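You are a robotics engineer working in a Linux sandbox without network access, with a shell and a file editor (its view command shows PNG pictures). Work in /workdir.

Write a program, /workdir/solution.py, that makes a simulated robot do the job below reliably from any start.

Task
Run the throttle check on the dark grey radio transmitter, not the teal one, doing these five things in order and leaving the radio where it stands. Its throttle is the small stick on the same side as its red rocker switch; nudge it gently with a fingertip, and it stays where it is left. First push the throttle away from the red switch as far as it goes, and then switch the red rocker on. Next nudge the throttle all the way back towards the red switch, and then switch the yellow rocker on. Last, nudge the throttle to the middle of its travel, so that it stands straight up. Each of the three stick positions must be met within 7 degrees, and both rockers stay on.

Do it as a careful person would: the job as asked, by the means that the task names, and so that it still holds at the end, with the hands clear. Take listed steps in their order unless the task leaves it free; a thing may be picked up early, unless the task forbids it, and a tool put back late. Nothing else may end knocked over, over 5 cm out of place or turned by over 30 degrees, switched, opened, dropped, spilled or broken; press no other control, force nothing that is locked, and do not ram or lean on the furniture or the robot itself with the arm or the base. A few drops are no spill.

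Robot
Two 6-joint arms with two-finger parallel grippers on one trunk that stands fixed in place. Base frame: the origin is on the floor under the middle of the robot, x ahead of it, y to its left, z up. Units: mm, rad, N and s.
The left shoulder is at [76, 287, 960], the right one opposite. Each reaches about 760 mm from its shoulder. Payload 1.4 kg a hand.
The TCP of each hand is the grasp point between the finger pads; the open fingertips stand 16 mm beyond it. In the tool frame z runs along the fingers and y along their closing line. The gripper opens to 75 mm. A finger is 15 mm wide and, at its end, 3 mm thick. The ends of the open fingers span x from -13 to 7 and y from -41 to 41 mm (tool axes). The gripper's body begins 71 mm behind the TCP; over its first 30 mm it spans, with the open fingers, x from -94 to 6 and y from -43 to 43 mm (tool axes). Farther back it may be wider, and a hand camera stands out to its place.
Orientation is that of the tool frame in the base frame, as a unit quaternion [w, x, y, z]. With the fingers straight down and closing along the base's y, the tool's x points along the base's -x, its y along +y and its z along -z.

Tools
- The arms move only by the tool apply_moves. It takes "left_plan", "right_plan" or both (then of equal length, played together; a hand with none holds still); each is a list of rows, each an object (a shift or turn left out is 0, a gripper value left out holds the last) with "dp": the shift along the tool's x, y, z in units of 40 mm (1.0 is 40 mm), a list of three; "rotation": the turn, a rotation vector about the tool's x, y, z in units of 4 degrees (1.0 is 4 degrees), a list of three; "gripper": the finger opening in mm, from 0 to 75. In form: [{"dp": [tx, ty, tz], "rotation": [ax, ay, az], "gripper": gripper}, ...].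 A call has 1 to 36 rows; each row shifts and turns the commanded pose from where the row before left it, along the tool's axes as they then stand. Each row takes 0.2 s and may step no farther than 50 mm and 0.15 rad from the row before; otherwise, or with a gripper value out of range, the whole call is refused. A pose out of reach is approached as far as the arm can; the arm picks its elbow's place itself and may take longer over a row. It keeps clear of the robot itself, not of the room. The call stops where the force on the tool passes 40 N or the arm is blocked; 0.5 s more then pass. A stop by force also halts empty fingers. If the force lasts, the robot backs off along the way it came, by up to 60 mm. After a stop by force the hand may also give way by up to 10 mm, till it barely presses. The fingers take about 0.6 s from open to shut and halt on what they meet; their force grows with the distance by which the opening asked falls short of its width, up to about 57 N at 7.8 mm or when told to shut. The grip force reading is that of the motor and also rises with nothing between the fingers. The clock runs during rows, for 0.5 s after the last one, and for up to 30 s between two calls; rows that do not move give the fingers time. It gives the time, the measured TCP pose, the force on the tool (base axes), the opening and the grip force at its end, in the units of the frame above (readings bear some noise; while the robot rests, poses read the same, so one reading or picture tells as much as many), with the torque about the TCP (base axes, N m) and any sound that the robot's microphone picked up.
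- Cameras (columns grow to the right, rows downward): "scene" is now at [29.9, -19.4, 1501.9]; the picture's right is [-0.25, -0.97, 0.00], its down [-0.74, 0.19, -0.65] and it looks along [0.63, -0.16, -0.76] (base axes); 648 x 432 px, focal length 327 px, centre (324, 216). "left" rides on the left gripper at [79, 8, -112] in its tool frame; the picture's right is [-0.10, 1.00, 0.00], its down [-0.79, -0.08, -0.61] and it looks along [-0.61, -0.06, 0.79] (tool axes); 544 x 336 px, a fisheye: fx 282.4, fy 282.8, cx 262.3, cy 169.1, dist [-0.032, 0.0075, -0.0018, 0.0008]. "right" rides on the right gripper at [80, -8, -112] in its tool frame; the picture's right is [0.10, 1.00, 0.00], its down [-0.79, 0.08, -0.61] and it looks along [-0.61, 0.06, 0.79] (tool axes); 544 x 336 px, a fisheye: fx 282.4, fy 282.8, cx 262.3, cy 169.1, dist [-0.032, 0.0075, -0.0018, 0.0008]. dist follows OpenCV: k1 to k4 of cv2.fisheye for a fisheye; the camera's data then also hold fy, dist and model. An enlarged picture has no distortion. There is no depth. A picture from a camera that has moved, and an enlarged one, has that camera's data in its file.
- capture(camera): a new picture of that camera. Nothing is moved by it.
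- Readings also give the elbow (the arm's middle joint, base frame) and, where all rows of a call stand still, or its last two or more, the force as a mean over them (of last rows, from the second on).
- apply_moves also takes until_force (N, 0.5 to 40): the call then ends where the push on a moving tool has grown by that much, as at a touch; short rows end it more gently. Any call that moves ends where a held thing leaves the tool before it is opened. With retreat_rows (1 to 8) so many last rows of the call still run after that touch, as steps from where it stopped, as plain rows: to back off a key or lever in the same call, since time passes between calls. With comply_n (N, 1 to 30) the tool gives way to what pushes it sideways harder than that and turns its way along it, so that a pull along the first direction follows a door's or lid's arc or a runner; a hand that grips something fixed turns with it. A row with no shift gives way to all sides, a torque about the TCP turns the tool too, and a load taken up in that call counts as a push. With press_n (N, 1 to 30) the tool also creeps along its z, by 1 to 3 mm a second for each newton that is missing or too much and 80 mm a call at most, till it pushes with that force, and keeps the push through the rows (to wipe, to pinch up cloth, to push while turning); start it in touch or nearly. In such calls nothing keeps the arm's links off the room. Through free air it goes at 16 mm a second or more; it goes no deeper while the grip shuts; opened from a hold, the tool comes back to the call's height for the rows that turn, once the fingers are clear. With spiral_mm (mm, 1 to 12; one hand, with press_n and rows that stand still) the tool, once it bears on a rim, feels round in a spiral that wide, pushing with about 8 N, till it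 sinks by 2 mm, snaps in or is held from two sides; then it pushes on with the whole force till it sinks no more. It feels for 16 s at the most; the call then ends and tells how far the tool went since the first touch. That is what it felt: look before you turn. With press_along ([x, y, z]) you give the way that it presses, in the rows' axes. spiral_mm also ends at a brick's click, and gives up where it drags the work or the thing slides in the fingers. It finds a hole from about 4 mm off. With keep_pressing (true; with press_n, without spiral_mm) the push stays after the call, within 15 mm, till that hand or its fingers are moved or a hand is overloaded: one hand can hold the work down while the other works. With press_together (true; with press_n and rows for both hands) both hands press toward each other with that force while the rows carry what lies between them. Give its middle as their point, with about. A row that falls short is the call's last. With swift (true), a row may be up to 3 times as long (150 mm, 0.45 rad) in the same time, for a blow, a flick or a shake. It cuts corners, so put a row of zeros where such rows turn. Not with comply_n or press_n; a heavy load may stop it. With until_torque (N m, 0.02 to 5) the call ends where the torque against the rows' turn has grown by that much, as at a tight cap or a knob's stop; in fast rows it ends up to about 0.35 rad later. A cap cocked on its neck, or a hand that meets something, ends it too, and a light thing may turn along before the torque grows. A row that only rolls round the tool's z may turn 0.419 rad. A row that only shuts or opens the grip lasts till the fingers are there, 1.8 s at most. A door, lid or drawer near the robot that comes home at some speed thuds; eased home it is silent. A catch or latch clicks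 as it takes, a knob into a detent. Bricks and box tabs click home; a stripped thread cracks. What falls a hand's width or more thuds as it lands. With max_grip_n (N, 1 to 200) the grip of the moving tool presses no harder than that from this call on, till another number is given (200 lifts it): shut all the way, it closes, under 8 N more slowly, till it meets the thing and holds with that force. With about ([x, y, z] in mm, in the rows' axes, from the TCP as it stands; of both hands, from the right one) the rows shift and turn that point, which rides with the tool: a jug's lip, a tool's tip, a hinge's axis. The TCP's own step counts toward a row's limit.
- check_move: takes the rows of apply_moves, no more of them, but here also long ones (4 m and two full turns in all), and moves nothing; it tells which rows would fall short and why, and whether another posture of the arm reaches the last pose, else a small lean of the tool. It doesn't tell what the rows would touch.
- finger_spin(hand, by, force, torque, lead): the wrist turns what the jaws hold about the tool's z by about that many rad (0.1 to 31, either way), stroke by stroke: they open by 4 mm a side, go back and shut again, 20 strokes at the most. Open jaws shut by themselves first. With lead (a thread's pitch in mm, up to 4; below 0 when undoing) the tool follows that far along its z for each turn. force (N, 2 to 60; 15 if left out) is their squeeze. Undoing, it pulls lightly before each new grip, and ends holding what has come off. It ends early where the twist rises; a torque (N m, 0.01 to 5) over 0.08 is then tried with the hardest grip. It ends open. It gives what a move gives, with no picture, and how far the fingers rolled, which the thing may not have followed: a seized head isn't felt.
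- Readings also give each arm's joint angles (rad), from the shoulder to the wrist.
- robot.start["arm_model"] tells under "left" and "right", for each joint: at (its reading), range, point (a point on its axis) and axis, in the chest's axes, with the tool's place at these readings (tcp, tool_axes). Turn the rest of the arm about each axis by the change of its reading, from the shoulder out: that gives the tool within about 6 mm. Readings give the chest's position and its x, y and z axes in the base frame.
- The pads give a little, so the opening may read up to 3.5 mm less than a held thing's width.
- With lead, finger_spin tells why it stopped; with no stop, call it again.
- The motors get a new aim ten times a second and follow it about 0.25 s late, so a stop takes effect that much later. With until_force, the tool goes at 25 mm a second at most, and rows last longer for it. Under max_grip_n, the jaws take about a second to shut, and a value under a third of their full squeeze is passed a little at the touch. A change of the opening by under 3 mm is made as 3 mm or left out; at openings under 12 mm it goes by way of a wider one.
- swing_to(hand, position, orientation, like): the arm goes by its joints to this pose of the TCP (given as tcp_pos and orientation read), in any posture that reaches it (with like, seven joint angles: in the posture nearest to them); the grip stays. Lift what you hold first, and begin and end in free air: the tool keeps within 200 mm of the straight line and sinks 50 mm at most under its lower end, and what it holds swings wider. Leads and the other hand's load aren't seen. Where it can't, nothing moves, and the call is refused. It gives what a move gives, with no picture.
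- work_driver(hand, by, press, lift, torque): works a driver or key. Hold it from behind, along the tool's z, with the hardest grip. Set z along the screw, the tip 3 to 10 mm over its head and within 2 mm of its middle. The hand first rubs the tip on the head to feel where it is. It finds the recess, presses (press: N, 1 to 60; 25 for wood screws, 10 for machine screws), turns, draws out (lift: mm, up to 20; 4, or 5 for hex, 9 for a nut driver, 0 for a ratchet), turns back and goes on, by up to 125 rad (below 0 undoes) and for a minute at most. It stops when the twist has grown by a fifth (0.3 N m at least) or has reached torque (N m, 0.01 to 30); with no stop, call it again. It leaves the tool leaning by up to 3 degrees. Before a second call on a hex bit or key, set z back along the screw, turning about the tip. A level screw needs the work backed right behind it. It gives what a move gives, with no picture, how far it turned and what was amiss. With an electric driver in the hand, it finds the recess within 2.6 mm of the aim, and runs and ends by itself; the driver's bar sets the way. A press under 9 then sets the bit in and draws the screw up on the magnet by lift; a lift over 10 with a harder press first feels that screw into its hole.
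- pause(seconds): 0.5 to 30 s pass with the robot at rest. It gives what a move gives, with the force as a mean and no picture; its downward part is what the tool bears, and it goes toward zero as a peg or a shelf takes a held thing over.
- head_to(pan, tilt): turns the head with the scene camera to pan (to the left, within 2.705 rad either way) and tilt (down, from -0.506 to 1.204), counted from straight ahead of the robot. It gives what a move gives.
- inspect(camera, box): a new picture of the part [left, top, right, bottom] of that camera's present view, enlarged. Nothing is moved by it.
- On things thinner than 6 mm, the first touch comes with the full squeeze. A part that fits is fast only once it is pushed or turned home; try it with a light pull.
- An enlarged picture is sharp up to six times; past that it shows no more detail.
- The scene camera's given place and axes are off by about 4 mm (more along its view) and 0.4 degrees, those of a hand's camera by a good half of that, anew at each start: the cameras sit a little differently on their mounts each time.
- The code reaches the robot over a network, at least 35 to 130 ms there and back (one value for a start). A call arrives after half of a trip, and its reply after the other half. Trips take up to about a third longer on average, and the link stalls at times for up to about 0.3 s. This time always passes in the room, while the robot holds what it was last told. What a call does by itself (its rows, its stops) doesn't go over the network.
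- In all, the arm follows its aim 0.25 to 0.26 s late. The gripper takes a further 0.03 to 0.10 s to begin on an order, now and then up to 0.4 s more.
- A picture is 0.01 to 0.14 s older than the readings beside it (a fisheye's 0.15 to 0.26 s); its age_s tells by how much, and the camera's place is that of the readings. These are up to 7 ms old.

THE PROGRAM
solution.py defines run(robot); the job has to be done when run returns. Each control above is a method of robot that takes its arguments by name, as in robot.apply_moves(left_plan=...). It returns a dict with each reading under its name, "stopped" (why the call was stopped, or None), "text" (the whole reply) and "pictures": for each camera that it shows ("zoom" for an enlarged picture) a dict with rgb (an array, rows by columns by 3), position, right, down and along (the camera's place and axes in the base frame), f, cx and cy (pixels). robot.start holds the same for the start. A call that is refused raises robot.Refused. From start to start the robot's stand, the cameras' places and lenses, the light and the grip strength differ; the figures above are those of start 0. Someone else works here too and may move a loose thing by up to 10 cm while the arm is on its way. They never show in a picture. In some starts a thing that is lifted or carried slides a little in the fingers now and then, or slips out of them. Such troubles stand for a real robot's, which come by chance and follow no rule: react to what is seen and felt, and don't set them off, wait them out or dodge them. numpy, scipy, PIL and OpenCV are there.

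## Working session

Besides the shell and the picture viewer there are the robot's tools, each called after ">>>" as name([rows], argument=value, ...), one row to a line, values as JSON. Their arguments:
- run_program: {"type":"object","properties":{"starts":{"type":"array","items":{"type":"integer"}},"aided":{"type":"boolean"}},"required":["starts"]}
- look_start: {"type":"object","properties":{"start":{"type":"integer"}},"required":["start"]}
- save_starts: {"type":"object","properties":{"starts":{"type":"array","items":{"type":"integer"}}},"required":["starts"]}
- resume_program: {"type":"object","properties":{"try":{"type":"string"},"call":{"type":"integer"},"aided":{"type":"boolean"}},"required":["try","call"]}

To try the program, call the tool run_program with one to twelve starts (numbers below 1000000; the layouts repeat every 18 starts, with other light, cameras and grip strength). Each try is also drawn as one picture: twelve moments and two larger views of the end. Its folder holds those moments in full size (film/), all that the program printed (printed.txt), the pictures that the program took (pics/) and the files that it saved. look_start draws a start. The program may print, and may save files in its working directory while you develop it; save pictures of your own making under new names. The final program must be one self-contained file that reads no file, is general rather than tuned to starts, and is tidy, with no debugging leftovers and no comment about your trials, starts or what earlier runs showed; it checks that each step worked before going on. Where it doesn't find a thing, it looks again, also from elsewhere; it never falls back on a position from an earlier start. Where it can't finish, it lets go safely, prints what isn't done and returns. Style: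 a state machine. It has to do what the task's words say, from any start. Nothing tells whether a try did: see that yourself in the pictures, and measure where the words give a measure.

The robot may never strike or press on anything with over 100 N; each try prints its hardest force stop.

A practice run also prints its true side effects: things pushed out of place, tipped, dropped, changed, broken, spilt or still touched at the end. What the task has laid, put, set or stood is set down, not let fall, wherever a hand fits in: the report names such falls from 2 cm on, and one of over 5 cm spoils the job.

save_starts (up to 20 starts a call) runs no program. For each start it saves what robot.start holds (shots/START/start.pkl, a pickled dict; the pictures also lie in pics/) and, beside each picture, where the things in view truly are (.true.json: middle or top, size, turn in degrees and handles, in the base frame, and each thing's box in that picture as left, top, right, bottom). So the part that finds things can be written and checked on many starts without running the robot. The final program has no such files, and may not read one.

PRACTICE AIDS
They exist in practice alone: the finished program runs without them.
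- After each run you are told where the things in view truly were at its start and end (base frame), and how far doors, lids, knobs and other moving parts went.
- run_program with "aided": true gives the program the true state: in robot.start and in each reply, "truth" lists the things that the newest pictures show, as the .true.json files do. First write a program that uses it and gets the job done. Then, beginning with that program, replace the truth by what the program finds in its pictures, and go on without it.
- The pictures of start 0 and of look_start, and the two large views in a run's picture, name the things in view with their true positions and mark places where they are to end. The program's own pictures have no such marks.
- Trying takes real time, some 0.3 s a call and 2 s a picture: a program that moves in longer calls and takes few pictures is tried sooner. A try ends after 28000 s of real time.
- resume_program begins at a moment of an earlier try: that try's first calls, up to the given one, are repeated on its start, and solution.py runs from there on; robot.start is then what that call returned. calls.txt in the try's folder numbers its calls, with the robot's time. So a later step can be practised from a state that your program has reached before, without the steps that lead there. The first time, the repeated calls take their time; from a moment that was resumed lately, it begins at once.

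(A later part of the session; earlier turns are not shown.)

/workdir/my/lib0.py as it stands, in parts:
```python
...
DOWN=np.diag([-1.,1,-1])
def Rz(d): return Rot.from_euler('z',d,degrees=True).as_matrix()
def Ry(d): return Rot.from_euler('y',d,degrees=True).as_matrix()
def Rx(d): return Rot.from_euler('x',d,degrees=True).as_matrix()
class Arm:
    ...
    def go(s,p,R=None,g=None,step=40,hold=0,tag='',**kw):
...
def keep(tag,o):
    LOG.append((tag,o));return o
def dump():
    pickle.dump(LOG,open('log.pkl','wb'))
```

>>> run_program(starts=[0], aided=true)

```text
start 0: the program ran to its end; ended at 32 s after 36 calls; force stops 0; side effects: none; picture: runs/003_start0/film.png
truly, at the start (base frame, mm): radio throttle stick middle [535.0, 45.0, 800.0], turned to -13.0 degrees (shut -26.0, open 26.0); radio power switch middle [492.0, 52.0, 783.0], turned to -7.0 degrees (shut -7.0, open 7.0); radio arm switch middle [492.0, -52.0, 783.0], turned to -7.0 degrees (shut -7.0, open 7.0); radio power switch middle [492.0, -248.0, 783.0], turned to -7.0 degrees (shut -7.0, open 7.0); radio roll stick middle [542.0, -45.0, 801.0], turned to 0.0 degrees (shut -26.0, open 26.0); radio throttle stick middle [529.0, -255.0, 797.0], turned to -26.0 degrees (shut -26.0, open 26.0); battery pack middle [470.0, 200.0, 759.0], turned 0.0 degrees; radio transmitter middle [533.0, 0.0, 759.0], turned -90.0 degrees; radio arm switch middle [492.0, -352.0, 783.0], turned to -7.0 degrees (shut -7.0, open 7.0); radio transmitter middle [533.0, -300.0, 759.0], turned -90.0 degrees; radio roll stick middle [542.0, -345.0, 801.0], turned to 0.0 degrees (shut -26.0, open 26.0); sign stand middle [473.0, 400.0, 781.0], turned -90.0 degrees; battery pack middle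 [610.0, 200.0, 762.0], turned -6.0 degrees
truly, at the end (base frame, mm): radio throttle stick middle [535.0, 45.0, 800.0], turned to -13.0 degrees (shut -26.0, open 26.0); radio power switch middle [492.0, 52.0, 783.0], turned to -7.0 degrees (shut -7.0, open 7.0); radio arm switch middle [492.0, -52.0, 783.0], turned to -7.0 degrees (shut -7.0, open 7.0); sign stand middle [473.0, 400.0, 781.0], turned -90.0 degrees; battery pack middle [470.0, 200.0, 759.0], turned 0.0 degrees; radio power switch middle [492.0, -248.0, 783.0], turned to -7.0 degrees (shut -7.0, open 7.0); radio arm switch middle [492.0, -352.0, 783.0], turned to -7.0 degrees (shut -7.0, open 7.0); battery pack middle [610.0, 200.0, 762.0], turned -6.0 degrees; radio throttle stick middle [529.0, -255.0, 797.0], turned to -26.0 degrees (shut -26.0, open 26.0); radio transmitter middle [533.0, -300.0, 759.0], turned -90.0 degrees; radio roll stick middle [542.0, -345.0, 801.0], turned to 0.0 degrees (shut -26.0, open 26.0); video goggles middle [677.0, 358.0, 789.0], turned -80.0 degrees; radio bind button middle [546.0, -300.0, 781.0], slid to -0.0 (shut 0.0, open 3.0); radio transmitter middle [533.0, 0.0, 759.0], turned -90.0 degrees; radio bind button middle [546.0, 0.0, 781.0], slid to -0.0 (shut 0.0, open 3.0); radio roll stick middle [542.0, -45.0, 801.0], turned to 0.0 degrees (shut -26.0, open 26.0)
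truly, parts that move: radio throttle stick turns from -26 (shut) to 26 (open) degrees: -13 at the start, -13 to -13 on the way, -13 at the end; radio power switch turns from -7 (shut) to 7 (open) degrees: -7 at the start, -7 to -7 on the way, -7 at the end; radio arm switch turns from -7 (shut) to 7 (open) degrees: -7 at the start, -7 to -7 on the way, -7 at the end; radio power switch turns from -7 (shut) to 7 (open) degrees: -7 at the start, -7 to -7 on the way, -7 at the end; radio roll stick turns from -26 (shut) to 26 (open) degrees: 0 at the start, 0 to 0 on the way, 0 at the end; radio throttle stick turns from -26 (shut) to 26 (open) degrees: -26 at the start, -26 to -26 on the way, -26 at the end; radio arm switch turns from -7 (shut) to 7 (open) degrees: -7 at the start, -7 to -7 on the way, -7 at the end; radio roll stick turns from -26 (shut) to 26 (open) degrees: 0 at the start, 0 to 0 on the way, 0 at the end
}
 left cmd [520.  45. 900.] err [-50.5  57.7  27.2] [-1.8 -3.7  0.1] F [-12.3, 6.1, -4.5] None [] 6.7
 left cmd [540.  60. 850.] err [-64.9  63.3  21.5] [0.1 0.4 0.6] F [9.3, -4.8, 1.2] None [] 9.9
1.60 times; it has an f, cx and cy of its own {'position': array([482.7, 203.2, 982.5]), 'right': array([ 0.9963, -0.0859, -0.0072]), 'down': array([-0.0637, -0.79  ,  0.6098]), 'along': array([-0.0581, -0.607 , -0.7926]), 'f': 452.6, 'cx': 253.3, 'cy': 247.1, 'age_s': 0.221, 'rgb': (544, 544, 3)}
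 left cmd [540.  60. 850.] err [-65.3  63.5  21.9] [0.1 0.6 0.5] F [-0.5, 0.8, -1.9] None [] 11.9
 left cmd [540.  60. 850.] err [-65.3  63.4  21.9] [0.1 0.6 0.5] F [-1.5, 1.6, -1.4] None [] 12.8
 left cmd [540.  60. 850.] err [-65.3  63.4  22. ] [0.1 0.6 0.5] F [-1.2, 0.5, -2.0] None [] 13.6
 left cmd [540.  60. 850.] err [-65.3  63.3  22. ] [0.1 0.6 0.5] F [-0.4, 1.4, -2.4] None [] 14.4
 left cmd [541.  60. 850.] err [-65.   63.2  23. ] [-0.   0.3  0.4] F [-2.2, 1.3, -1.2] None [] 15.2
 left cmd [542.  60. 850.] err [-64.4  62.6  25.3] [-0.1  0.1  0.4] F [-3.2, 1.6, -2.6] None [] 15.9
 left cmd [543.  60. 850.] err [-65.3  62.9  26.1] [-0.2 -0.   0.4] F [-3.0, 3.1, -1.4] None [] 16.7
 left cmd [544.  60. 850.] err [-64.7  61.8  29. ] [-0.3 -0.3  0.2] F [-10.0, 5.4, -2.1] None [] 17.6
 left cmd [545.  60. 850.] err [-63.6  61.9  31.2] [-0.4 -0.6  0.3] F [-7.7, 3.6, -0.8] None [] 18.4
 left cmd [544.  60. 850.] err [-63.   60.5  31.6] [-0.5 -0.6  0.2] F [4.7, -1.7, 0.6] None [] 19.1
 left cmd [543.  60. 850.] err [-61.7  60.9  31.3] [-0.5 -0.6  0.3] F [2.3, -1.2, 1.7] None [] 19.9
 left cmd [542.  60. 850.] err [-62.8  61.7  28.8] [-0.3 -0.2  0.2] F [2.4, -1.4, 0.5] None [] 20.7
 left cmd [541.  60. 850.] err [-63.8  62.5  25.7] [-0.   0.3  0.2] F [1.5, 0.0, 0.6] None [] 21.5
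 left cmd [540.  60. 850.] err [-64.   63.   23.9] [0.1 0.4 0.2] F [9.1, -3.9, 0.5] None [] 22.2
 left cmd [539.  60. 850.] err [-63.2  63.   23.7] [0.1 0.6 0.2] F [5.7, -2.6, 0.4] None [] 23.0
 left cmd [538.  60. 850.] err [-63.4  63.6  22.6] [0.2 0.7 0.2] F [10.2, -5.7, 0.5] None [] 23.8
 left cmd [537.  60. 850.] err [-64.2  64.3  21.4] [0.2 0.8 0.2] F [5.8, -3.9, 0.0] None [] 24.6
 left cmd [400. 250. 950.] err [-62.5  61.   25.4] [ 0.1 -0.1  0.2] F [4.7, -1.7, 2.4] None [] 26.6
 right cmd [540.  30. 850.] err [-79.7 -96.4  49. ] [  0.6  -0.7 -25.7] F [-11.7, -8.7, -2.6] None [] 29.3
 right cmd [ 400. -250.  950.] err [-184.8   -5.8   43.8] [  0.2  -0.7 -25.3] F [3.1, 1.8, 2.4] None [] 31.9
```

```bash
cd /workdir; ls -R runs/003_start0 | head -50; head -c 5000 runs/003_start0/printed.txt; head -12 runs/003_start0/calls.txt | cut -c1-200
```

```text
runs/003_start0:
calls.txt
film
film.png
log.pkl
pics
printed.txt
solution.py

runs/003_start0/film:
00_0s.png
01_4s.png
02_4s.png
03_10s.png
04_15s.png
05_15s.png
06_21s.png
07_21s.png
08_27s.png
09_30s.png
10_30s.png
11_32s.png

runs/003_start0/pics:
000_left.json
000_left.png
000_right.json
000_right.png
000_scene.json
000_scene.png
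004_scene.json
004_scene.png
005_zoom.json
005_zoom.png
007_left.json
007_left.png
010_left.json
010_left.png
011_zoom.json
011_zoom.png
013_left.json
013_left.png
014_zoom.json
014_zoom.png
015_zoom.json
015_zoom.png
037_right.json
037_right.png
038_zoom.json
038_zoom.png
 right cmd [ 260. -300. 1016.] err [ 1.3 -0.4 -1.2] [-0.6 -0.  -0.2] F [2.9, 1.0, 2.3] None [] 1.6
 left cmd [ 260.  300. 1016.] err [0.8 1.3 0. ] [ 0.6  0.1 -0.1] F [2.6, -1.0, 1.6] None [] 3.1
clock: 3.1
left_tcp_pos: [260.8, 301.3, 1016.0]
left_orientation: [-0.002, 0.0, 1.0, 0.0]
left_force: [2.6, -1.0, 1.6]
left_moment: [0.04, -0.01, 0.05]
left_finger_gap: 74.9
left_grip_force: 0.1
left_joint angles: [-0.005, -0.093, 0.0, 1.772, 1.466, 1.571, -0.005]
left_elbow: [55.0, 300.1, 1223.0]
right_tcp_pos: [261.2, -300.6, 1014.8]
right_orientation: [0.002, -0.001, 1.0, -0.007]
right_force: [3.4, 0.8, 1.9]
right_moment: [-0.07, -0.02, -0.04]
right_finger_gap: 74.9
right_grip_force: 0.0
right_joint angles: [0.007, -0.098, 0.0, 1.78, 1.456, 1.585, 0.005]
right_elbow: [54.0, -299.9, 1222.9]
left joints allow a turn about the tool's z of: [2.094, -2.269]
chest position: [-0.1, 0.0, 959.9]
chest axes: [[1.0, 0.0, 0.0], [0.0, 1.0, 0.0], [0.0, 0.0, 1.0]]
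head pan, tilt: [-0.251, 0.864]
clock: 4.4
left_tcp_pos: [260.8, 301.3, 1016.0]
left_orientation: [-0.002, -0.001, 1.0, 0.0]
left_force: [1.4, -1.7, 0.7]
left_moment: [0.09, 0.0, 0.05]
left_finger_gap: 74.9
left_grip_force: 0.1
left_joint angles: [-0.005, -0.093, 0.0, 1.772, 1.466, 1.571, -0.005]
left_elbow: [55.0, 300.1, 1223.0]
right_tcp_pos: [261.2, -300.7, 1014.8]
right_orientation: [0.002, -0.001, 1.0, -0.007]
right_force: [2.3, 0.3, 1.7]
right_moment: [-0.04, 0.0, -0.02]
right_finger_gap: 74.9
right_grip_force: 0.2
right_joint angles: [0.007, -0.098, 0.0, 1.78, 1.456, 1.585, 0.005]
right_elbow: [54.0, -299.9, 1222.9]
chest position: [-0.1, 0.0, 959.9]
chest axes: [[1.0, 0.0, 0.0], [0.0, 1.0, 0.0], [0.0, 0.0, 1.0]]
head pan, tilt: [0.0, 0.979] []
taken ['stopped', 'text', 'taken', 'truth', 'pictures']
6.00 times; it has an f, cx and cy of its own {'position': array([  25.7,   -0. , 1493.3]), 'right': array([ 2.e-04, -1.e+00,  0.e+00]), 'down': array([-8.297e-01, -2.000e-04, -5.583e-01]), 'along': array([ 5.583e-01,  1.000e-04, -8.297e-01]), 'f': 1962.0, 'cx': 324.0, 'cy': 270.0, 'age_s': 0.037, 'rgb': (432, 648, 3)}
 left cmd [520.  45. 900.] err [-50.5  57.7  27.2] [-1.8 -3.7  0.1] F [-12.3, 6.1, -4.5] None [] 6.7
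 left cmd [540.  60. 850.] err [-64.9  63.3  21.5] [0.1 0.4 0.6] F [9.3, -4.8, 1.2] None [] 9.9
1.60 times; it has an f, cx and cy of its own {'position': array([482.7, 203.2, 982.5]), 'right': array([ 0.9963, -0.0859, -0.0072]), 'down': array([-0.0637, -0.79  ,  0.6098]), 'along': array([-0.0581, -0.607 , -0.7926]), 'f': 452.6, 'cx': 253.3, 'cy': 247.1, 'age_s': 0.221, 'rgb': (544, 544, 3)}
 left cmd [540.  60. 850.] err [-65.3  63.5  21.9] [0.1 0.6 0.5] F [-0.5, 0.8, -1.9] None [] 11.9
 left cmd [540.  60. 850.] err [-65.3  63.4  21.9] [0.1 0.6 0.5] F [-1.5, 1.6, -1.4] None [] 12.8
 left cmd [540.  60. 850.] err [-65.3  63.4  22. ] [0.1 0.6 0.5] F [-1.2, 0.5, -2.0] None [] 13.6
 left cmd [540.  60. 850.] err [-65.3  63.3  22. ] [0.1 0.6 0.5] F [-0.4, 1.4, -2.4] None [] 14.4
 left cmd [541.  60. 850.] err [-65.   63.2  23. ] [-0.   0.3  0.4] F [-2.2, 1.3, -1.2] None [] 15.2
 left cmd [542.  60. 850.] err [-64.4  62.6  25.3] [-0.1  0.1  0.4] F [-3.2, 1.6, -2.6] None [] 15.9
 left cmd [543.  60. 850.] err [-65.3  62.9  26.1] [-0.2 -0.   0.4] F [-3.0, 3.1, -1.4] None [] 16.7
 left cmd [544.  60. 850.] err [-64.7  61.8  29. ] [-0.3 -0.3  0.2] F [-10.0, 5.4, -2.1] None [] 17.6
 left cmd [545.  60. 850.] err [-63.6  61.9  31.2] [-0.4 -0.6  0.3] F [-7.7, 3.6, -0.8] None [] 18.4
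 left cmd [544.  60. 850.] err [-63.   60.5  31.6] [-0.5 -0.6  0.2] F [4.7, -1.7, 0.6] None [] 19.1
 left cmd [543.  60. 850.] err [-61.7  60.9  31.3] [-0.5 -0.6  0.3] F [2.3, -1.2, 1.7] None [] 19.9
 left cmd [542.  60. 850.] err [-62.8  61.7  28.8] [-0.3 -0.2  0.2] F [2.4, -1.4, 0.5] None [] 20.7
 left cmd [541.  60. 850.] err [-63.8  62.5  25.7] [-0.   0.3  0.2] F [1.5, 0.0, 0.6] None [] 21.5
 left cmd [540.  60. 850.] err [-64.   63.   23.9] [0.1 0.4 0.2] F [9.1, -3.9, 0.5] None [] 22.2
 left cmd [539.  60. 850.] err [-63.2  63.   23.7] [0.1 0.6 0.2] F [5.7, -2.6, 0.4] None [] 23.0
 left cmd [538.  60. 850.] err [-63.4  63.6  22.6] [0.2 0.7 0.2] F [10.2, -5.7, 0.5] None [] 23.8
 left cmd [537.  60. 850.] err [-64.2  64.3  21.4] [0.2 0.8 0.2] F [5.8, -3.9, 0.0] None [] 24.6
 left cmd [400. 250. 950.] err [-62.5  61.   25.4] [ 0.1 -0.1  0.2] F [4.7, -1.7, 2.4] None [] 26.6
 right cmd [540.  30. 850.] err [-79.7 -96.4  49. ] [  0.6  -0.7 -25.7] F [-11.7, -8.7, -2.6] None [] 29.3
 right cmd [ 400. -250.  950.] err [-184.8   -5.8   43.8] [  0.2  -0.7 -25.3] F [3.1, 1.8, 2.4] None [] 31.9
1 1.6 s apply_moves
2 3.1 s apply_moves
3 4.4 s head_to
4 4.4 s capture
5 4.5 s inspect
6 6.7 s apply_moves
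7 6.8 s capture
8 9.9 s apply_moves
9 10.0 s capture
10 10.1 s inspect
11 11.9 s apply_moves
12 11.9 s capture
```

```bash
cd /workdir; cat > my/mont.py <<'EOF'
import sys,cv2,numpy as np
def mont(ims,out,cols=3,maxw=1900):
    h=max(i.shape[0] for i in ims);w=max(i.shape[1] for i in ims)
    rows=(len(ims)+cols-1)//cols
    m=np.zeros((rows*h,cols*w,3),np.uint8)
    for k,i in enumerate(ims):
        m[k//cols*h:k//cols*h+i.shape[0],k%cols*w:k%cols*w+i.shape[1]]=i
    if m.shape[1]>maxw: m=cv2.resize(m,None,fx=maxw/m.shape[1],fy=maxw/m.shape[1],interpolation=cv2.INTER_AREA)
    cv2.imwrite(out,m)
if __name__=='__main__':
    mont([cv2.imread(f) for f in sys.argv[3:]],sys.argv[1],int(sys.argv[2]))
EOF
cd runs/003_start0/pics; python3 /workdir/my/mont.py /workdir/my/m.png 3 005_zoom.png 007_left.png 011_zoom.png 013_left.png 014_zoom.png 038_zoom.png
```

```text
(no output)
```

View /workdir/my/m.png

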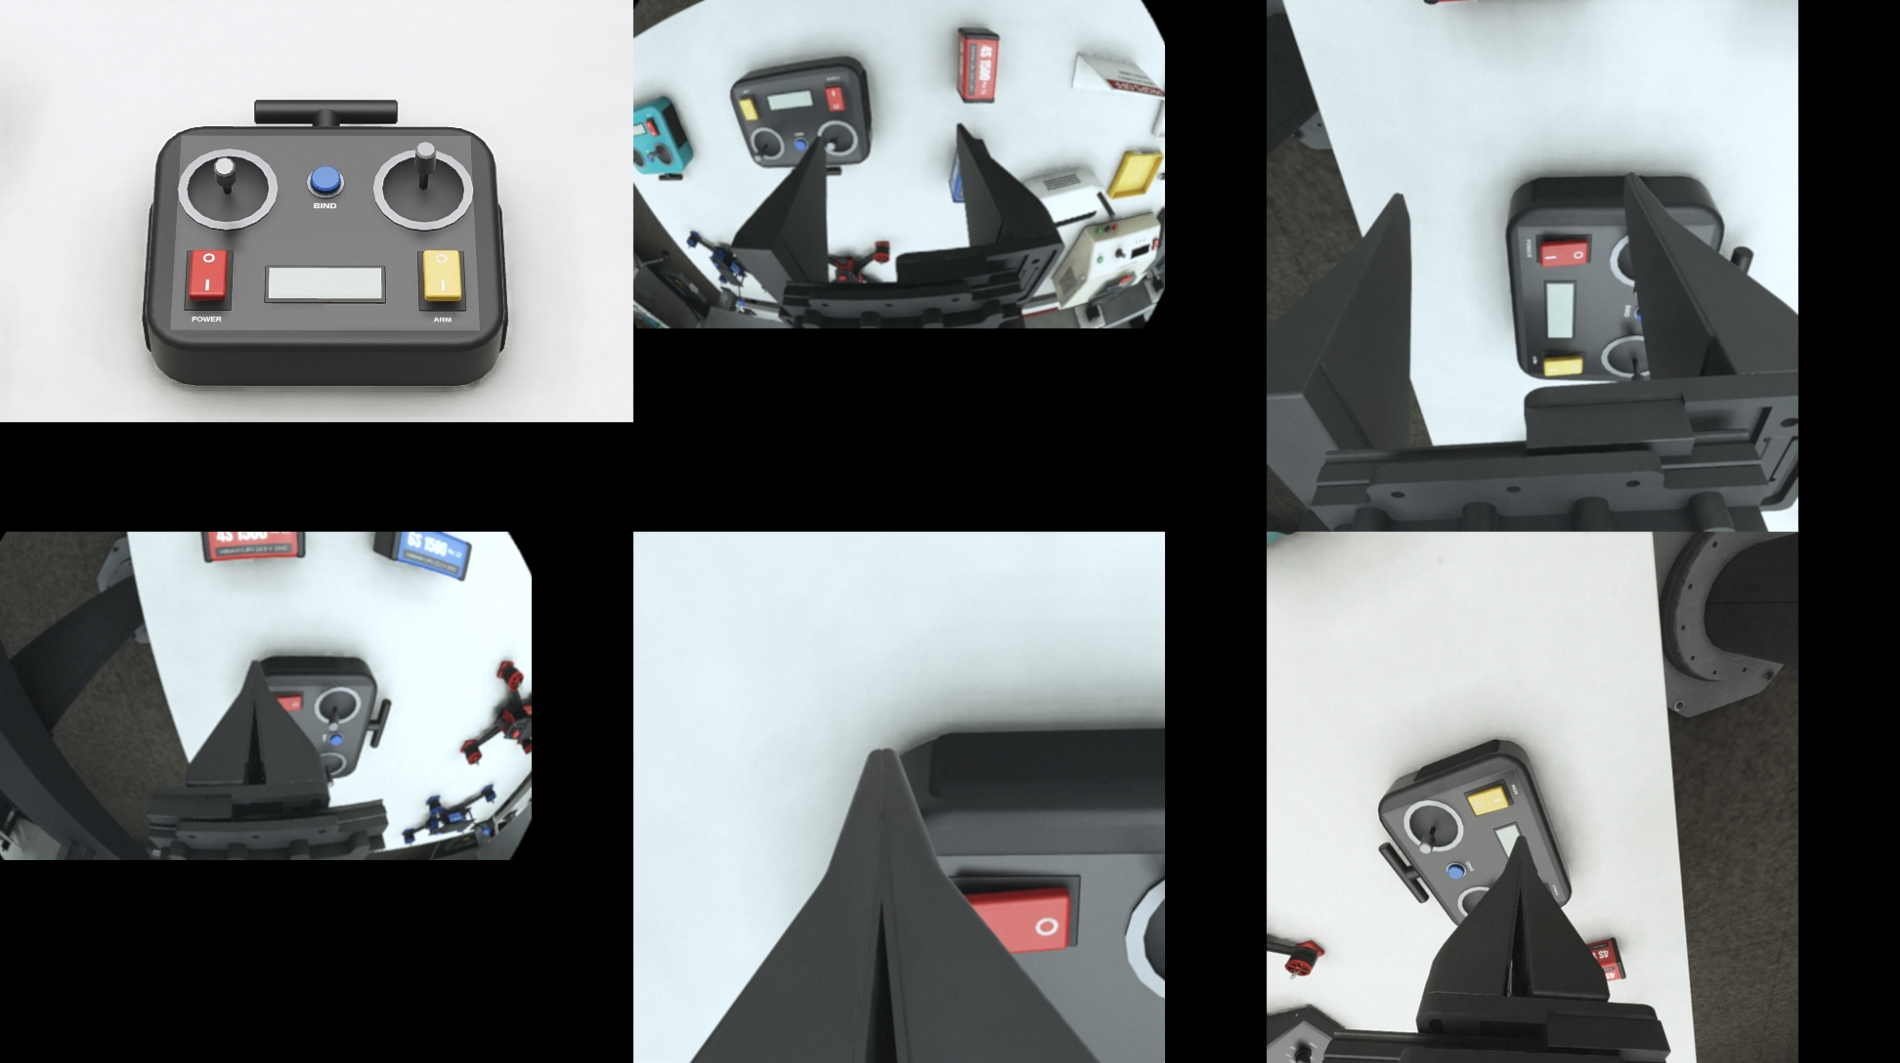

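View /workdir/runs/003_start0/film.png

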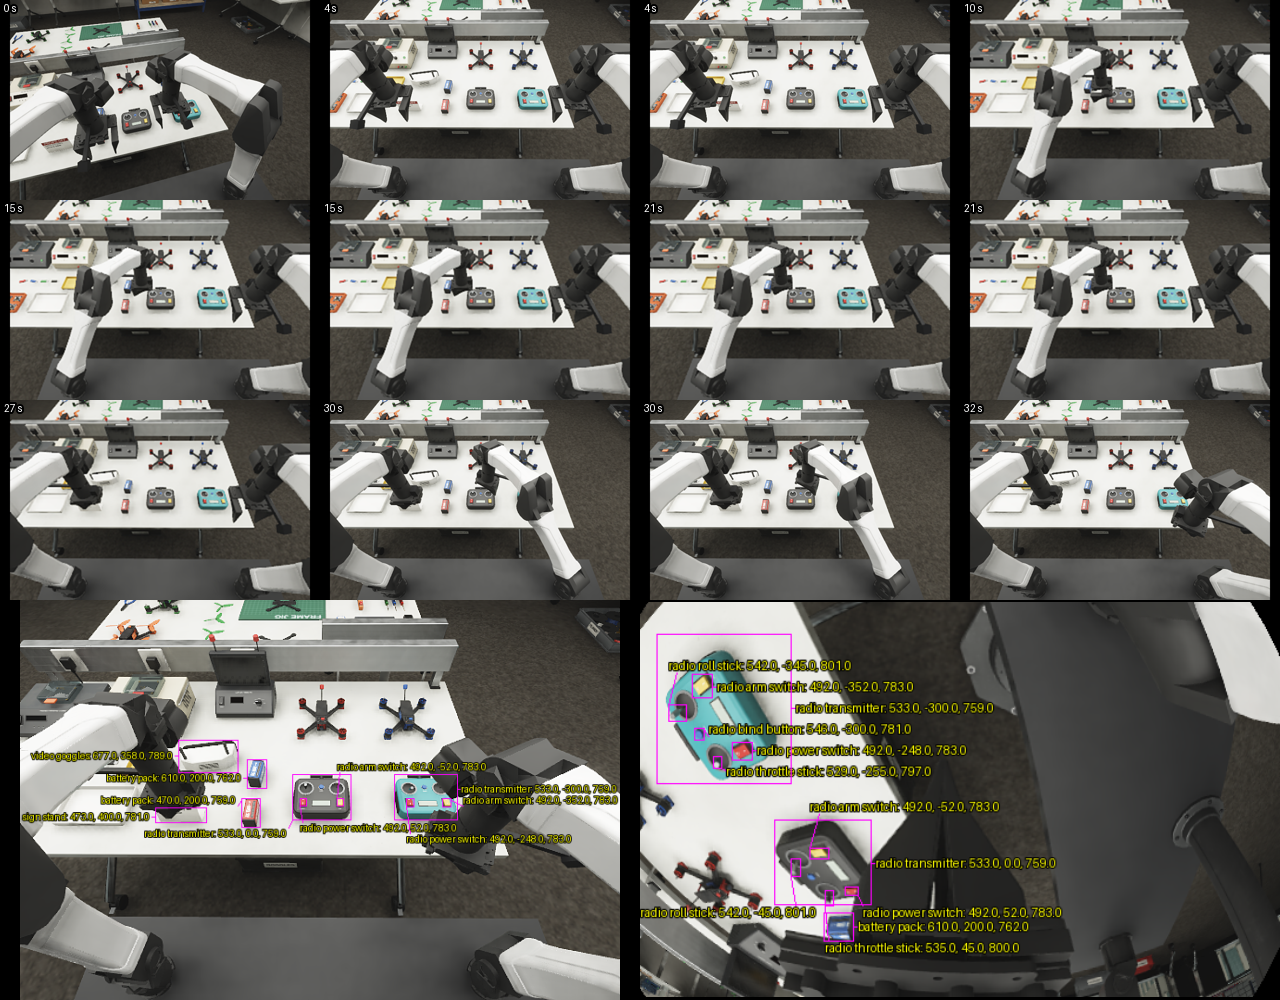

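```bash
cd /workdir; cat > my/kin.py <<'EOF'
import pickle,numpy as np
from scipy.spatial.transform import Rotation as Rot
from scipy.optimize import least_squares
from lib0 import *
S=pickle.load(open('/workdir/shots/0/start.pkl','rb'))
def fk(h,q,pts=False):
    m=S['arm_model'][h];R=np.eye(3);t=np.zeros(3);P=[];A=[]
    for i in range(7):
        a=np.array(m['axis'][i]);p=np.array(m['point'][i])
        P.append(R@p+t+[0,0,960]);A.append(R@a)
        Ri=Rot.from_rotvec(a*(q[i]-m['at'][i])).as_matrix()
        t=t+R@(p-Ri@p);R=R@Ri
    out=R@m['tcp']+t+[0,0,960],R@np.array(m['tool_axes']).T
    return (*out,np.array(P),np.array(A)) if pts else out
def ik(h,p,R):
    m=S['arm_model'][h];idx=[0,1,3,4,5,6];rg=np.array(m['range'])[idx]
    def f(x):
        q=np.zeros(7);q[idx]=x;pp,RR=fk(h,q)
        return np.r_[pp-p,200*Rot.from_matrix(RR@R.T).as_rotvec()]
    r=least_squares(f,np.clip(np.array(m['at'])[idx],rg[:,0]+.1,rg[:,1]-.1),bounds=(rg[:,0],rg[:,1]))
    return r.x,np.linalg.norm(r.fun)
EOF
cd my; python3 -c "
from kin import *
np.set_printoptions(precision=2,suppress=True,linewidth=200)
L=pickle.load(open('../runs/003_start0/log.pkl','rb'))
for t,o in L[5:12]:
    if 'left_tcp_pos' in o: print(o['left_joint angles'],fk('left',o['left_joint angles'])[0]-o['left_tcp_pos'])
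print(L[5][1]['text'][-400:])
for h,p in [('left',[560,45,815]),('left',[660,45,815]),('right',[560,45,815])]:
  b=np.array([60,300 if h=='left' else -300]);az=np.degrees(np.arctan2(*(np.array(p[:2])-b)[::-1]))
  for yaw in [0,-90,90]:
    for tilt in [10,20,30,40,50]:
        R=Rz(az)@Ry(-tilt)@Rz(-az)@Rz(yaw)@DOWN
        q,e=ik(h,np.array(p),R)
        if e<1: print(h,p,yaw,tilt,q)
"
```

```text
[0.408, 0.916, 0.0, 0.7, 1.452, 1.566, 0.41] [ 0.17  0.18 -0.06]
[0.487, 0.866, 0.0, 1.023, 1.26, 1.569, -1.073] [ 0.31  0.12 -0.32]
[0.487, 0.866, 0.0, 1.021, 1.265, 1.569, -1.073] [ 0.1   0.24 -0.15]
t_force: [1.9, 0.4, 1.0]
right_moment: [-0.04, 0.02, -0.06]
right_finger_gap: 74.9
right_grip_force: 0.0
right_joint angles: [0.007, -0.098, 0.0, 1.78, 1.456, 1.585, 0.005]
right_elbow: [54.0, -299.9, 1222.9]
left joints allow a turn about the tool's z of: [0.175, -1.571]
chest position: [-0.1, 0.0, 959.9]
chest axes: [[1.0, 0.0, 0.0], [0.0, 1.0, 0.0], [0.0, 0.0, 1.0]]
head pan, tilt: [0.0, 0.979]
left [560, 45, 815] 0 20 [0.43 1.18 0.65 0.96 1.56 0.44]
left [560, 45, 815] 0 30 [0.43 0.94 1.16 0.52 1.55 0.44]
left [560, 45, 815] 0 40 [0.43 0.82 1.47 0.16 1.54 0.44]
left [560, 45, 815] 0 50 [ 0.43  0.76  1.7  -0.19  1.54  0.44]
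left [560, 45, 815] -90 20 [ 0.55  1.06  0.91  0.82  1.6  -1.03]
left [560, 45, 815] -90 30 [ 0.55  0.89  1.29  0.43  1.61 -1.03]
left [560, 45, 815] -90 40 [ 0.55  0.8   1.56  0.08  1.62 -1.04]
left [560, 45, 815] -90 50 [ 0.56  0.76  1.77 -0.26  1.64 -1.04]
left [560, 45, 815] 90 10 [0.4  1.07 0.89 1.01 1.56 1.97]
left [560, 45, 815] 90 20 [0.39 0.9  1.28 0.62 1.54 1.97]
left [560, 45, 815] 90 30 [0.39 0.8  1.55 0.27 1.53 1.97]
left [560, 45, 815] 90 40 [ 0.38  0.76  1.76 -0.08  1.51  1.97]
left [560, 45, 815] 90 50 [ 0.38  0.78  1.91 -0.42  1.5   1.98]
left [660, 45, 815] 0 40 [0.37 1.33 0.47 0.64 1.55 0.38]
left [660, 45, 815] 0 50 [0.37 1.1  1.04 0.14 1.55 0.38]
left [660, 45, 815] -90 40 [ 0.47  1.19  0.82  0.44  1.62 -1.11]
left [660, 45, 815] -90 50 [ 0.48  1.07  1.17  0.03  1.63 -1.12]
left [660, 45, 815] 90 30 [0.33 1.23 0.72 0.67 1.53 1.91]
left [660, 45, 815] 90 40 [0.33 1.08 1.12 0.24 1.52 1.91]
left [660, 45, 815] 90 50 [ 0.32  1.04  1.35 -0.12  1.51  1.92]
right [560, 45, 815] 0 30 [0.56 1.21 0.64 0.76 1.55 0.56]
right [560, 45, 815] 0 40 [0.56 1.   1.13 0.31 1.54 0.57]
right [560, 45, 815] 0 50 [ 0.55  0.91  1.42 -0.06  1.53  0.57]
right [560, 45, 815] 90 30 [ 0.67  1.14  0.8   0.67  1.6  -0.91]
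right [560, 45, 815] 90 40 [ 0.67  0.98  1.21  0.26  1.62 -0.91]
right [560, 45, 815] 90 50 [ 0.68  0.9   1.47 -0.1   1.63 -0.92]
```

```bash
cd /workdir/my; python3 -c "
from kin import *
np.set_printoptions(precision=2,suppress=True,linewidth=200)
for p in [[565,45,815],[515,-5,815],[442,2,800],[492,52,800],[665,45,815]]:
  for yaw,side,fw in [(90,20,0),(90,20,10),(80,20,10),(80,15,15),(80,20,20),(80,20,30)]:
        R=Ry(-fw)@Rx(-side)@Rz(yaw)@DOWN
        q,e=ik('left',np.array(p),R)
        print(p,yaw,side,fw,q,round(e,1),R[:,2])
"
cd ..; cat my/lib0.py - > solution.py <<'EOF'
def zoom(robot,cam,P,half,tag):
    o=keep(tag+'w',robot.capture(camera=cam))
    c=o['pictures'][cam];d=np.array(P)-c['position']
    x,y,z=d@c['right'],d@c['down'],d@c['along']
    if cam!='scene':
        r=np.hypot(x,y);z=r/np.arctan2(r,z)
    u=c['cx']+c['f']*x/z;v=c['cy']+c['f']*y/z
    k=1 if cam!='scene' else 1.5
    return keep(tag,robot.inspect(camera=cam,box=[int(u-half*k),int(v-half),int(u+half*k),int(v+half)]))
def run(robot):
    try:
        L=Arm(robot,'left');R=Arm(robot,'right')
        R.go([260,-300,1016]); o=L.go([300,250,1000])
        robot.head_to(pan=0,tilt=0.98)
        W=Ry(-10)@Rx(-20)@Rz(85)@DOWN
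        L.go([450,100,900],W,hold=2)
        keep('open',robot.capture(camera='left'))
        keep('openz',robot.inspect(camera='left',box=[160,40,360,240]))
        L.go([520,45,850],g=0,hold=5)
        keep('a',robot.capture(camera='left'))
        keep('az',robot.inspect(camera='left',box=[130,0,390,260]))
        L.go([522,40,828],hold=2)
        keep('b',robot.capture(camera='left'))
        keep('bz',robot.inspect(camera='left',box=[160,0,360,200]))
        keep('bzz',robot.inspect(camera='left',box=[215,85,305,175]))
        zoom(robot,'scene',[533,20,790],40,'s1')
        L.go([520,0,850],hold=2)
        keep('c',robot.capture(camera='left'))
        keep('cz',robot.inspect(camera='left',box=[130,0,390,260]))
        L.go([530,45,860],hold=2)
        rng=np.random.default_rng(0)
        for ax in range(3):
            d=np.eye(3)[ax]*2
            for i in range(6): L.go(L.p+d,tag='f',hold=1)
            for i in range(9): L.go(L.p-d,tag='f',hold=1)
            for i in range(3): L.go(L.p+d,tag='f',hold=1)
        for i in range(14):
            L.go(np.array([520,35,860])+rng.uniform(-1,1,3)*[25,20,15],tag='g',hold=2,step=10)
            keep('gz',robot.inspect(camera='left',box=[130,0,390,260]))
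        # fingertip from the side for the head camera
        L.go([420,80,950],step=30)
        L.go([480,120,1000],Ry(-90)@Rz(90)@DOWN,hold=2)
        zoom(robot,'scene',np.array(L.last['left_tcp_pos'])-[25,0,0],40,'s2')
        L.go([480,120,1100],Ry(-135)@Rz(90)@DOWN,hold=2)
        zoom(robot,'scene',np.array(L.last['left_tcp_pos'])-[15,0,15],40,'s3')
    finally: dump()
EOF
```

```text
[565, 45, 815] 90 20 0 [0.3  1.23 0.65 1.15 1.24 1.89] 0.0 [ 0.   -0.34 -0.94]
[565, 45, 815] 90 20 10 [0.32 1.01 1.09 0.76 1.29 1.89] 0.0 [ 0.16 -0.34 -0.93]
[565, 45, 815] 80 20 10 [0.31 1.05 1.02 0.8  1.29 1.72] 0.0 [ 0.16 -0.34 -0.93]
[565, 45, 815] 80 15 15 [0.34 0.98 1.14 0.69 1.41 1.73] 0.0 [ 0.25 -0.26 -0.93]
[565, 45, 815] 80 20 20 [0.33 0.91 1.33 0.47 1.35 1.71] 0.0 [ 0.32 -0.34 -0.88]
[565, 45, 815] 80 20 30 [0.34 0.83 1.56 0.16 1.41 1.7 ] 0.0 [ 0.47 -0.34 -0.81]
[515, -5, 815] 90 20 0 [0.43 1.03 1.06 0.91 1.25 2.02] 0.0 [ 0.   -0.34 -0.94]
[515, -5, 815] 90 20 10 [0.45 0.89 1.34 0.6  1.33 2.03] 0.0 [ 0.16 -0.34 -0.93]
[515, -5, 815] 80 20 10 [0.44 0.91 1.29 0.63 1.33 1.85] 0.0 [ 0.16 -0.34 -0.93]
[515, -5, 815] 80 15 15 [0.48 0.86 1.36 0.57 1.46 1.86] 0.0 [ 0.25 -0.26 -0.93]
[515, -5, 815] 80 20 20 [0.46 0.81 1.52 0.35 1.41 1.84] 0.0 [ 0.32 -0.34 -0.88]
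[515, -5, 815] 80 20 30 [0.49 0.74 1.72 0.07 1.49 1.82] 0.0 [ 0.47 -0.34 -0.81]
[442, 2, 800] 90 20 0 [0.48 0.78 1.58 0.61 1.26 2.06] 3.1 [ 0.   -0.34 -0.94]
[442, 2, 800] 90 20 10 [0.5  0.69 1.78 0.36 1.34 2.06] 4.3 [ 0.16 -0.34 -0.93]
[442, 2, 800] 80 20 10 [0.5  0.7  1.75 0.37 1.35 1.9 ] 0.0 [ 0.16 -0.34 -0.93]
[442, 2, 800] 80 15 15 [0.55 0.67 1.79 0.33 1.48 1.92] 0.0 [ 0.25 -0.26 -0.93]
[442, 2, 800] 80 20 20 [0.53 0.63 1.92 0.11 1.44 1.9 ] 0.0 [ 0.32 -0.34 -0.88]
[442, 2, 800] 80 20 30 [ 0.56  0.6   2.08 -0.15  1.53  1.88] 0.0 [ 0.47 -0.34 -0.81]
[492, 52, 800] 90 20 0 [0.33 0.88 1.4  0.74 1.24 1.92] 0.0 [ 0.   -0.34 -0.94]
[492, 52, 800] 90 20 10 [0.35 0.77 1.63 0.46 1.3  1.93] 0.0 [ 0.16 -0.34 -0.93]
[492, 52, 800] 80 20 10 [0.35 0.79 1.58 0.48 1.3  1.75] 0.0 [ 0.16 -0.34 -0.93]
[492, 52, 800] 80 15 15 [0.39 0.74 1.66 0.41 1.42 1.77] 0.0 [ 0.25 -0.26 -0.93]
[492, 52, 800] 80 20 20 [0.37 0.7  1.79 0.2  1.37 1.75] 0.0 [ 0.32 -0.34 -0.88]
[492, 52, 800] 80 20 30 [ 0.39  0.65  1.96 -0.08  1.43  1.73] 0.0 [ 0.47 -0.34 -0.81]
[665, 45, 815] 90 20 0 [0.26 1.47 0.24 1.13 1.24 1.95] 54.3 [ 0.   -0.34 -0.94]
[665, 45, 815] 90 20 10 [0.27 1.47 0.24 1.05 1.29 1.9 ] 31.8 [ 0.16 -0.34 -0.93]
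[665, 45, 815] 80 20 10 [0.27 1.47 0.24 1.03 1.29 1.74] 36.6 [ 0.16 -0.34 -0.93]
[665, 45, 815] 80 15 15 [0.29 1.45 0.24 1.02 1.4  1.72] 27.8 [ 0.25 -0.26 -0.93]
[665, 45, 815] 80 20 20 [0.27 1.47 0.24 0.95 1.33 1.68] 14.1 [ 0.32 -0.34 -0.88]
[665, 45, 815] 80 20 30 [0.28 1.27 0.68 0.6  1.37 1.65] 0.0 [ 0.47 -0.34 -0.81]
```

>>> run_program(starts=[0], aided=true)

```text
start 0: the program ran to its end; ended at 97 s after 108 calls; force stops 0; side effects: none; picture: runs/004_start0/film.png
truly, at the start (base frame, mm): radio throttle stick middle [535.0, 45.0, 800.0], turned to -13.0 degrees (shut -26.0, open 26.0); radio power switch middle [492.0, 52.0, 783.0], turned to -7.0 degrees (shut -7.0, open 7.0); radio arm switch middle [492.0, -52.0, 783.0], turned to -7.0 degrees (shut -7.0, open 7.0); radio power switch middle [492.0, -248.0, 783.0], turned to -7.0 degrees (shut -7.0, open 7.0); radio roll stick middle [542.0, -45.0, 801.0], turned to 0.0 degrees (shut -26.0, open 26.0); radio throttle stick middle [529.0, -255.0, 797.0], turned to -26.0 degrees (shut -26.0, open 26.0); battery pack middle [470.0, 200.0, 759.0], turned 0.0 degrees; radio transmitter middle [533.0, 0.0, 759.0], turned -90.0 degrees; radio arm switch middle [492.0, -352.0, 783.0], turned to -7.0 degrees (shut -7.0, open 7.0); radio transmitter middle [533.0, -300.0, 759.0], turned -90.0 degrees; radio roll stick middle [542.0, -345.0, 801.0], turned to 0.0 degrees (shut -26.0, open 26.0); sign stand middle [473.0, 400.0, 781.0], turned -90.0 degrees; battery pack middle [610.0, 200.0, 762.0], turned -6.0 degrees
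truly, at the end (base frame, mm): radio throttle stick middle [535.0, 45.0, 800.0], turned to -13.0 degrees (shut -26.0, open 26.0); radio power switch middle [492.0, 52.0, 783.0], turned to -7.0 degrees (shut -7.0, open 7.0); radio arm switch middle [492.0, -52.0, 783.0], turned to -7.0 degrees (shut -7.0, open 7.0); battery pack middle [470.0, 200.0, 759.0], turned 0.0 degrees; radio bind button middle [546.0, 0.0, 781.0], slid to -0.0 (shut 0.0, open 3.0); radio roll stick middle [542.0, -45.0, 801.0], turned to 0.0 degrees (shut -26.0, open 26.0); radio transmitter middle [533.0, 0.0, 759.0], turned -90.0 degrees; battery pack middle [610.0, 200.0, 762.0], turned -6.0 degrees; radio power switch middle [492.0, -248.0, 783.0], turned to -7.0 degrees (shut -7.0, open 7.0); radio arm switch middle [492.0, -352.0, 783.0], turned to -7.0 degrees (shut -7.0, open 7.0); radio throttle stick middle [529.0, -255.0, 797.0], turned to -26.0 degrees (shut -26.0, open 26.0); radio roll stick middle [542.0, -345.0, 801.0], turned to 0.0 degrees (shut -26.0, open 26.0); radio transmitter middle [533.0, -300.0, 759.0], turned -90.0 degrees; sign stand middle [473.0, 400.0, 781.0], turned -90.0 degrees; video goggles middle [677.0, 358.0, 789.0], turned -80.0 degrees; quadcopter nose right motor middle [790.0, 72.0, 766.0], turned to 0.0 degrees (shut 0.0, open 360.0)
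truly, parts that move: radio throttle stick turns from -26 (shut) to 26 (open) degrees: -13 at the start, -13 to -13 on the way, -13 at the end; radio power switch turns from -7 (shut) to 7 (open) degrees: -7 at the start, -7 to -7 on the way, -7 at the end; radio arm switch turns from -7 (shut) to 7 (open) degrees: -7 at the start, -7 to -7 on the way, -7 at the end; radio power switch turns from -7 (shut) to 7 (open) degrees: -7 at the start, -7 to -7 on the way, -7 at the end; radio roll stick turns from -26 (shut) to 26 (open) degrees: 0 at the start, 0 to 0 on the way, 0 at the end; radio throttle stick turns from -26 (shut) to 26 (open) degrees: -26 at the start, -26 to -26 on the way, -26 at the end; radio arm switch turns from -7 (shut) to 7 (open) degrees: -7 at the start, -7 to -7 on the way, -7 at the end; radio roll stick turns from -26 (shut) to 26 (open) degrees: 0 at the start, 0 to 0 on the way, 0 at the end
eft cmd [530.  45. 862.] err [ 0.4 -0.6  3. ] [ 0.1 -0.   0. ] F [2.1, -1.2, 0.7] None [] 60.6
f left cmd [530.  45. 860.] err [ 0.4 -1.   3.1] [ 0.1 -0.2 -0.1] F [1.3, -0.7, 0.7] None [] 61.6
f left cmd [530.  45. 858.] err [ 1.  -1.3  4.8] [ 0.1 -0.3 -0. ] F [1.1, -0.5, 0.9] None [] 62.6
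f left cmd [530.  45. 856.] err [ 1.4 -1.2  6.8] [-0.  -0.4 -0. ] F [-0.1, -0.8, 2.4] None [] 63.5
f left cmd [530.  45. 854.] err [ 1.  -1.   6.7] [-0.  -0.4 -0. ] F [0.1, -0.2, 1.4] None [] 64.5
f left cmd [530.  45. 856.] err [ 1.  -0.8  4.8] [-0.  -0.4 -0. ] F [-1.2, -0.7, 1.1] None [] 65.5
f left cmd [530.  45. 858.] err [ 0.8 -0.6  2.8] [ 0.1 -0.3 -0. ] F [-2.6, 0.4, 0.0] None [] 66.5
f left cmd [530.  45. 860.] err [-0.2 -0.2  0.6] [ 0.1 -0.2 -0.1] F [-2.5, 0.7, -0.8] None [] 67.5
g left cmd [526.8  25.8 846.2] err [-0.5  0.8  5.3] [-0.3  0.  -0.3] F [-3.9, 1.2, 0.3] None [] 69.0
g left cmd [495.8  47.5 872.4] err [-2.1 -1.4 -7.1] [ 0.3  1.2 -0.1] F [4.7, -2.1, 0.8] None [] 71.1
g left cmd [525.3  44.2 861.3] err [-0.9 -1.9  3.4] [-0.1 -0.5 -0. ] F [-6.7, 1.3, 1.0] None [] 72.9
g left cmd [541.8  47.6 845.1] err [-0.6 -1.4  3. ] [ 0.2 -0.5  0. ] F [-6.4, 0.7, 0.0] None [] 74.6
g left cmd [537.9  16.3 866.9] err [0.1 0.7 3.8] [-0.5 -0.4 -0.2] F [-6.5, 2.3, -0.5] None [] 76.4
g left cmd [503.8  49.5 861.2] err [-1.9 -1.3 -8. ] [ 0.5  1.1 -0.1] F [4.5, -2.2, -0.5] None [] 78.5
g left cmd [510.   31.9 845.8] err [-2.   1.8  2.4] [-0.1  0.2 -0.1] F [-5.0, 2.4, 0.6] None [] 80.1
g left cmd [501.2  41.8 864.4] err [ 1.  -2.9 -5.4] [ 0.   0.4 -0.2] F [4.5, -2.0, -1.1] None [] 81.8
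g left cmd [525.8  30.3 874.9] err [-0.6 -0.8  3.4] [-0.2 -0.3 -0.1] F [-5.3, 1.5, 0.3] None [] 83.4
g left cmd [544.   42.4 864.5] err [-0.4 -0.6  3.3] [ 0.2 -0.5  0. ] F [-7.3, 1.5, 0.7] None [] 85.1
g left cmd [529.4  30.6 849.1] err [-0.4  1.7 -7. ] [ 0.3  0.9 -0.2] F [6.2, -0.6, -0.1] None [] 86.7
g left cmd [531.1  36.  854.3] err [-1.6 -0.5 -9.6] [ 0.3  0.8 -0.2] F [4.3, -1.6, -1.7] None [] 88.0
g left cmd [519.3  50.6 873. ] err [ 0.9 -2.1 -7.5] [ 0.4  0.3 -0. ] F [5.0, -1.7, -1.0] None [] 89.6
g left cmd [512.9  37.9 854.7] err [ 0.3  2.1 -3.6] [ 0.1  0.5 -0.2] F [4.1, 0.0, 0.4] None [] 91.3
 left cmd [420.  80. 950.] err [ 2.8 -1.6 -3.2] [ 0.2  0.1 -0. ] F [5.4, -1.9, -0.5] None [] 92.9
 left cmd [ 480.  120. 1000.] err [ 0.9 -0.5  3.5] [-0.6 -0.6 -0.2] F [0.8, -0.2, 2.5] None [] 96.1
 left cmd [ 480.  120. 1100.] err [  0.5   0.9 -77.5] [-0.  36.3  0.1] F [0.4, 0.7, 0.6] None [] 97.2
```

```bash
cd /workdir/my; cat > show.py <<'EOF'
import sys,pickle
from mont import mont
L=pickle.load(open(sys.argv[1]+'/log.pkl','rb'))
ims=[]
for tag in sys.argv[3:]:
    ims+=[list(o['pictures'].values())[0]['rgb'][:,:,::-1] for t,o in L if t==tag and o.get('pictures')]
mont(ims,'/workdir/my/m.png',int(sys.argv[2]))
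EOF
python3 show.py ../runs/004_start0 3 openz az bz bzz s1 s2
```

```text
(no output)
```

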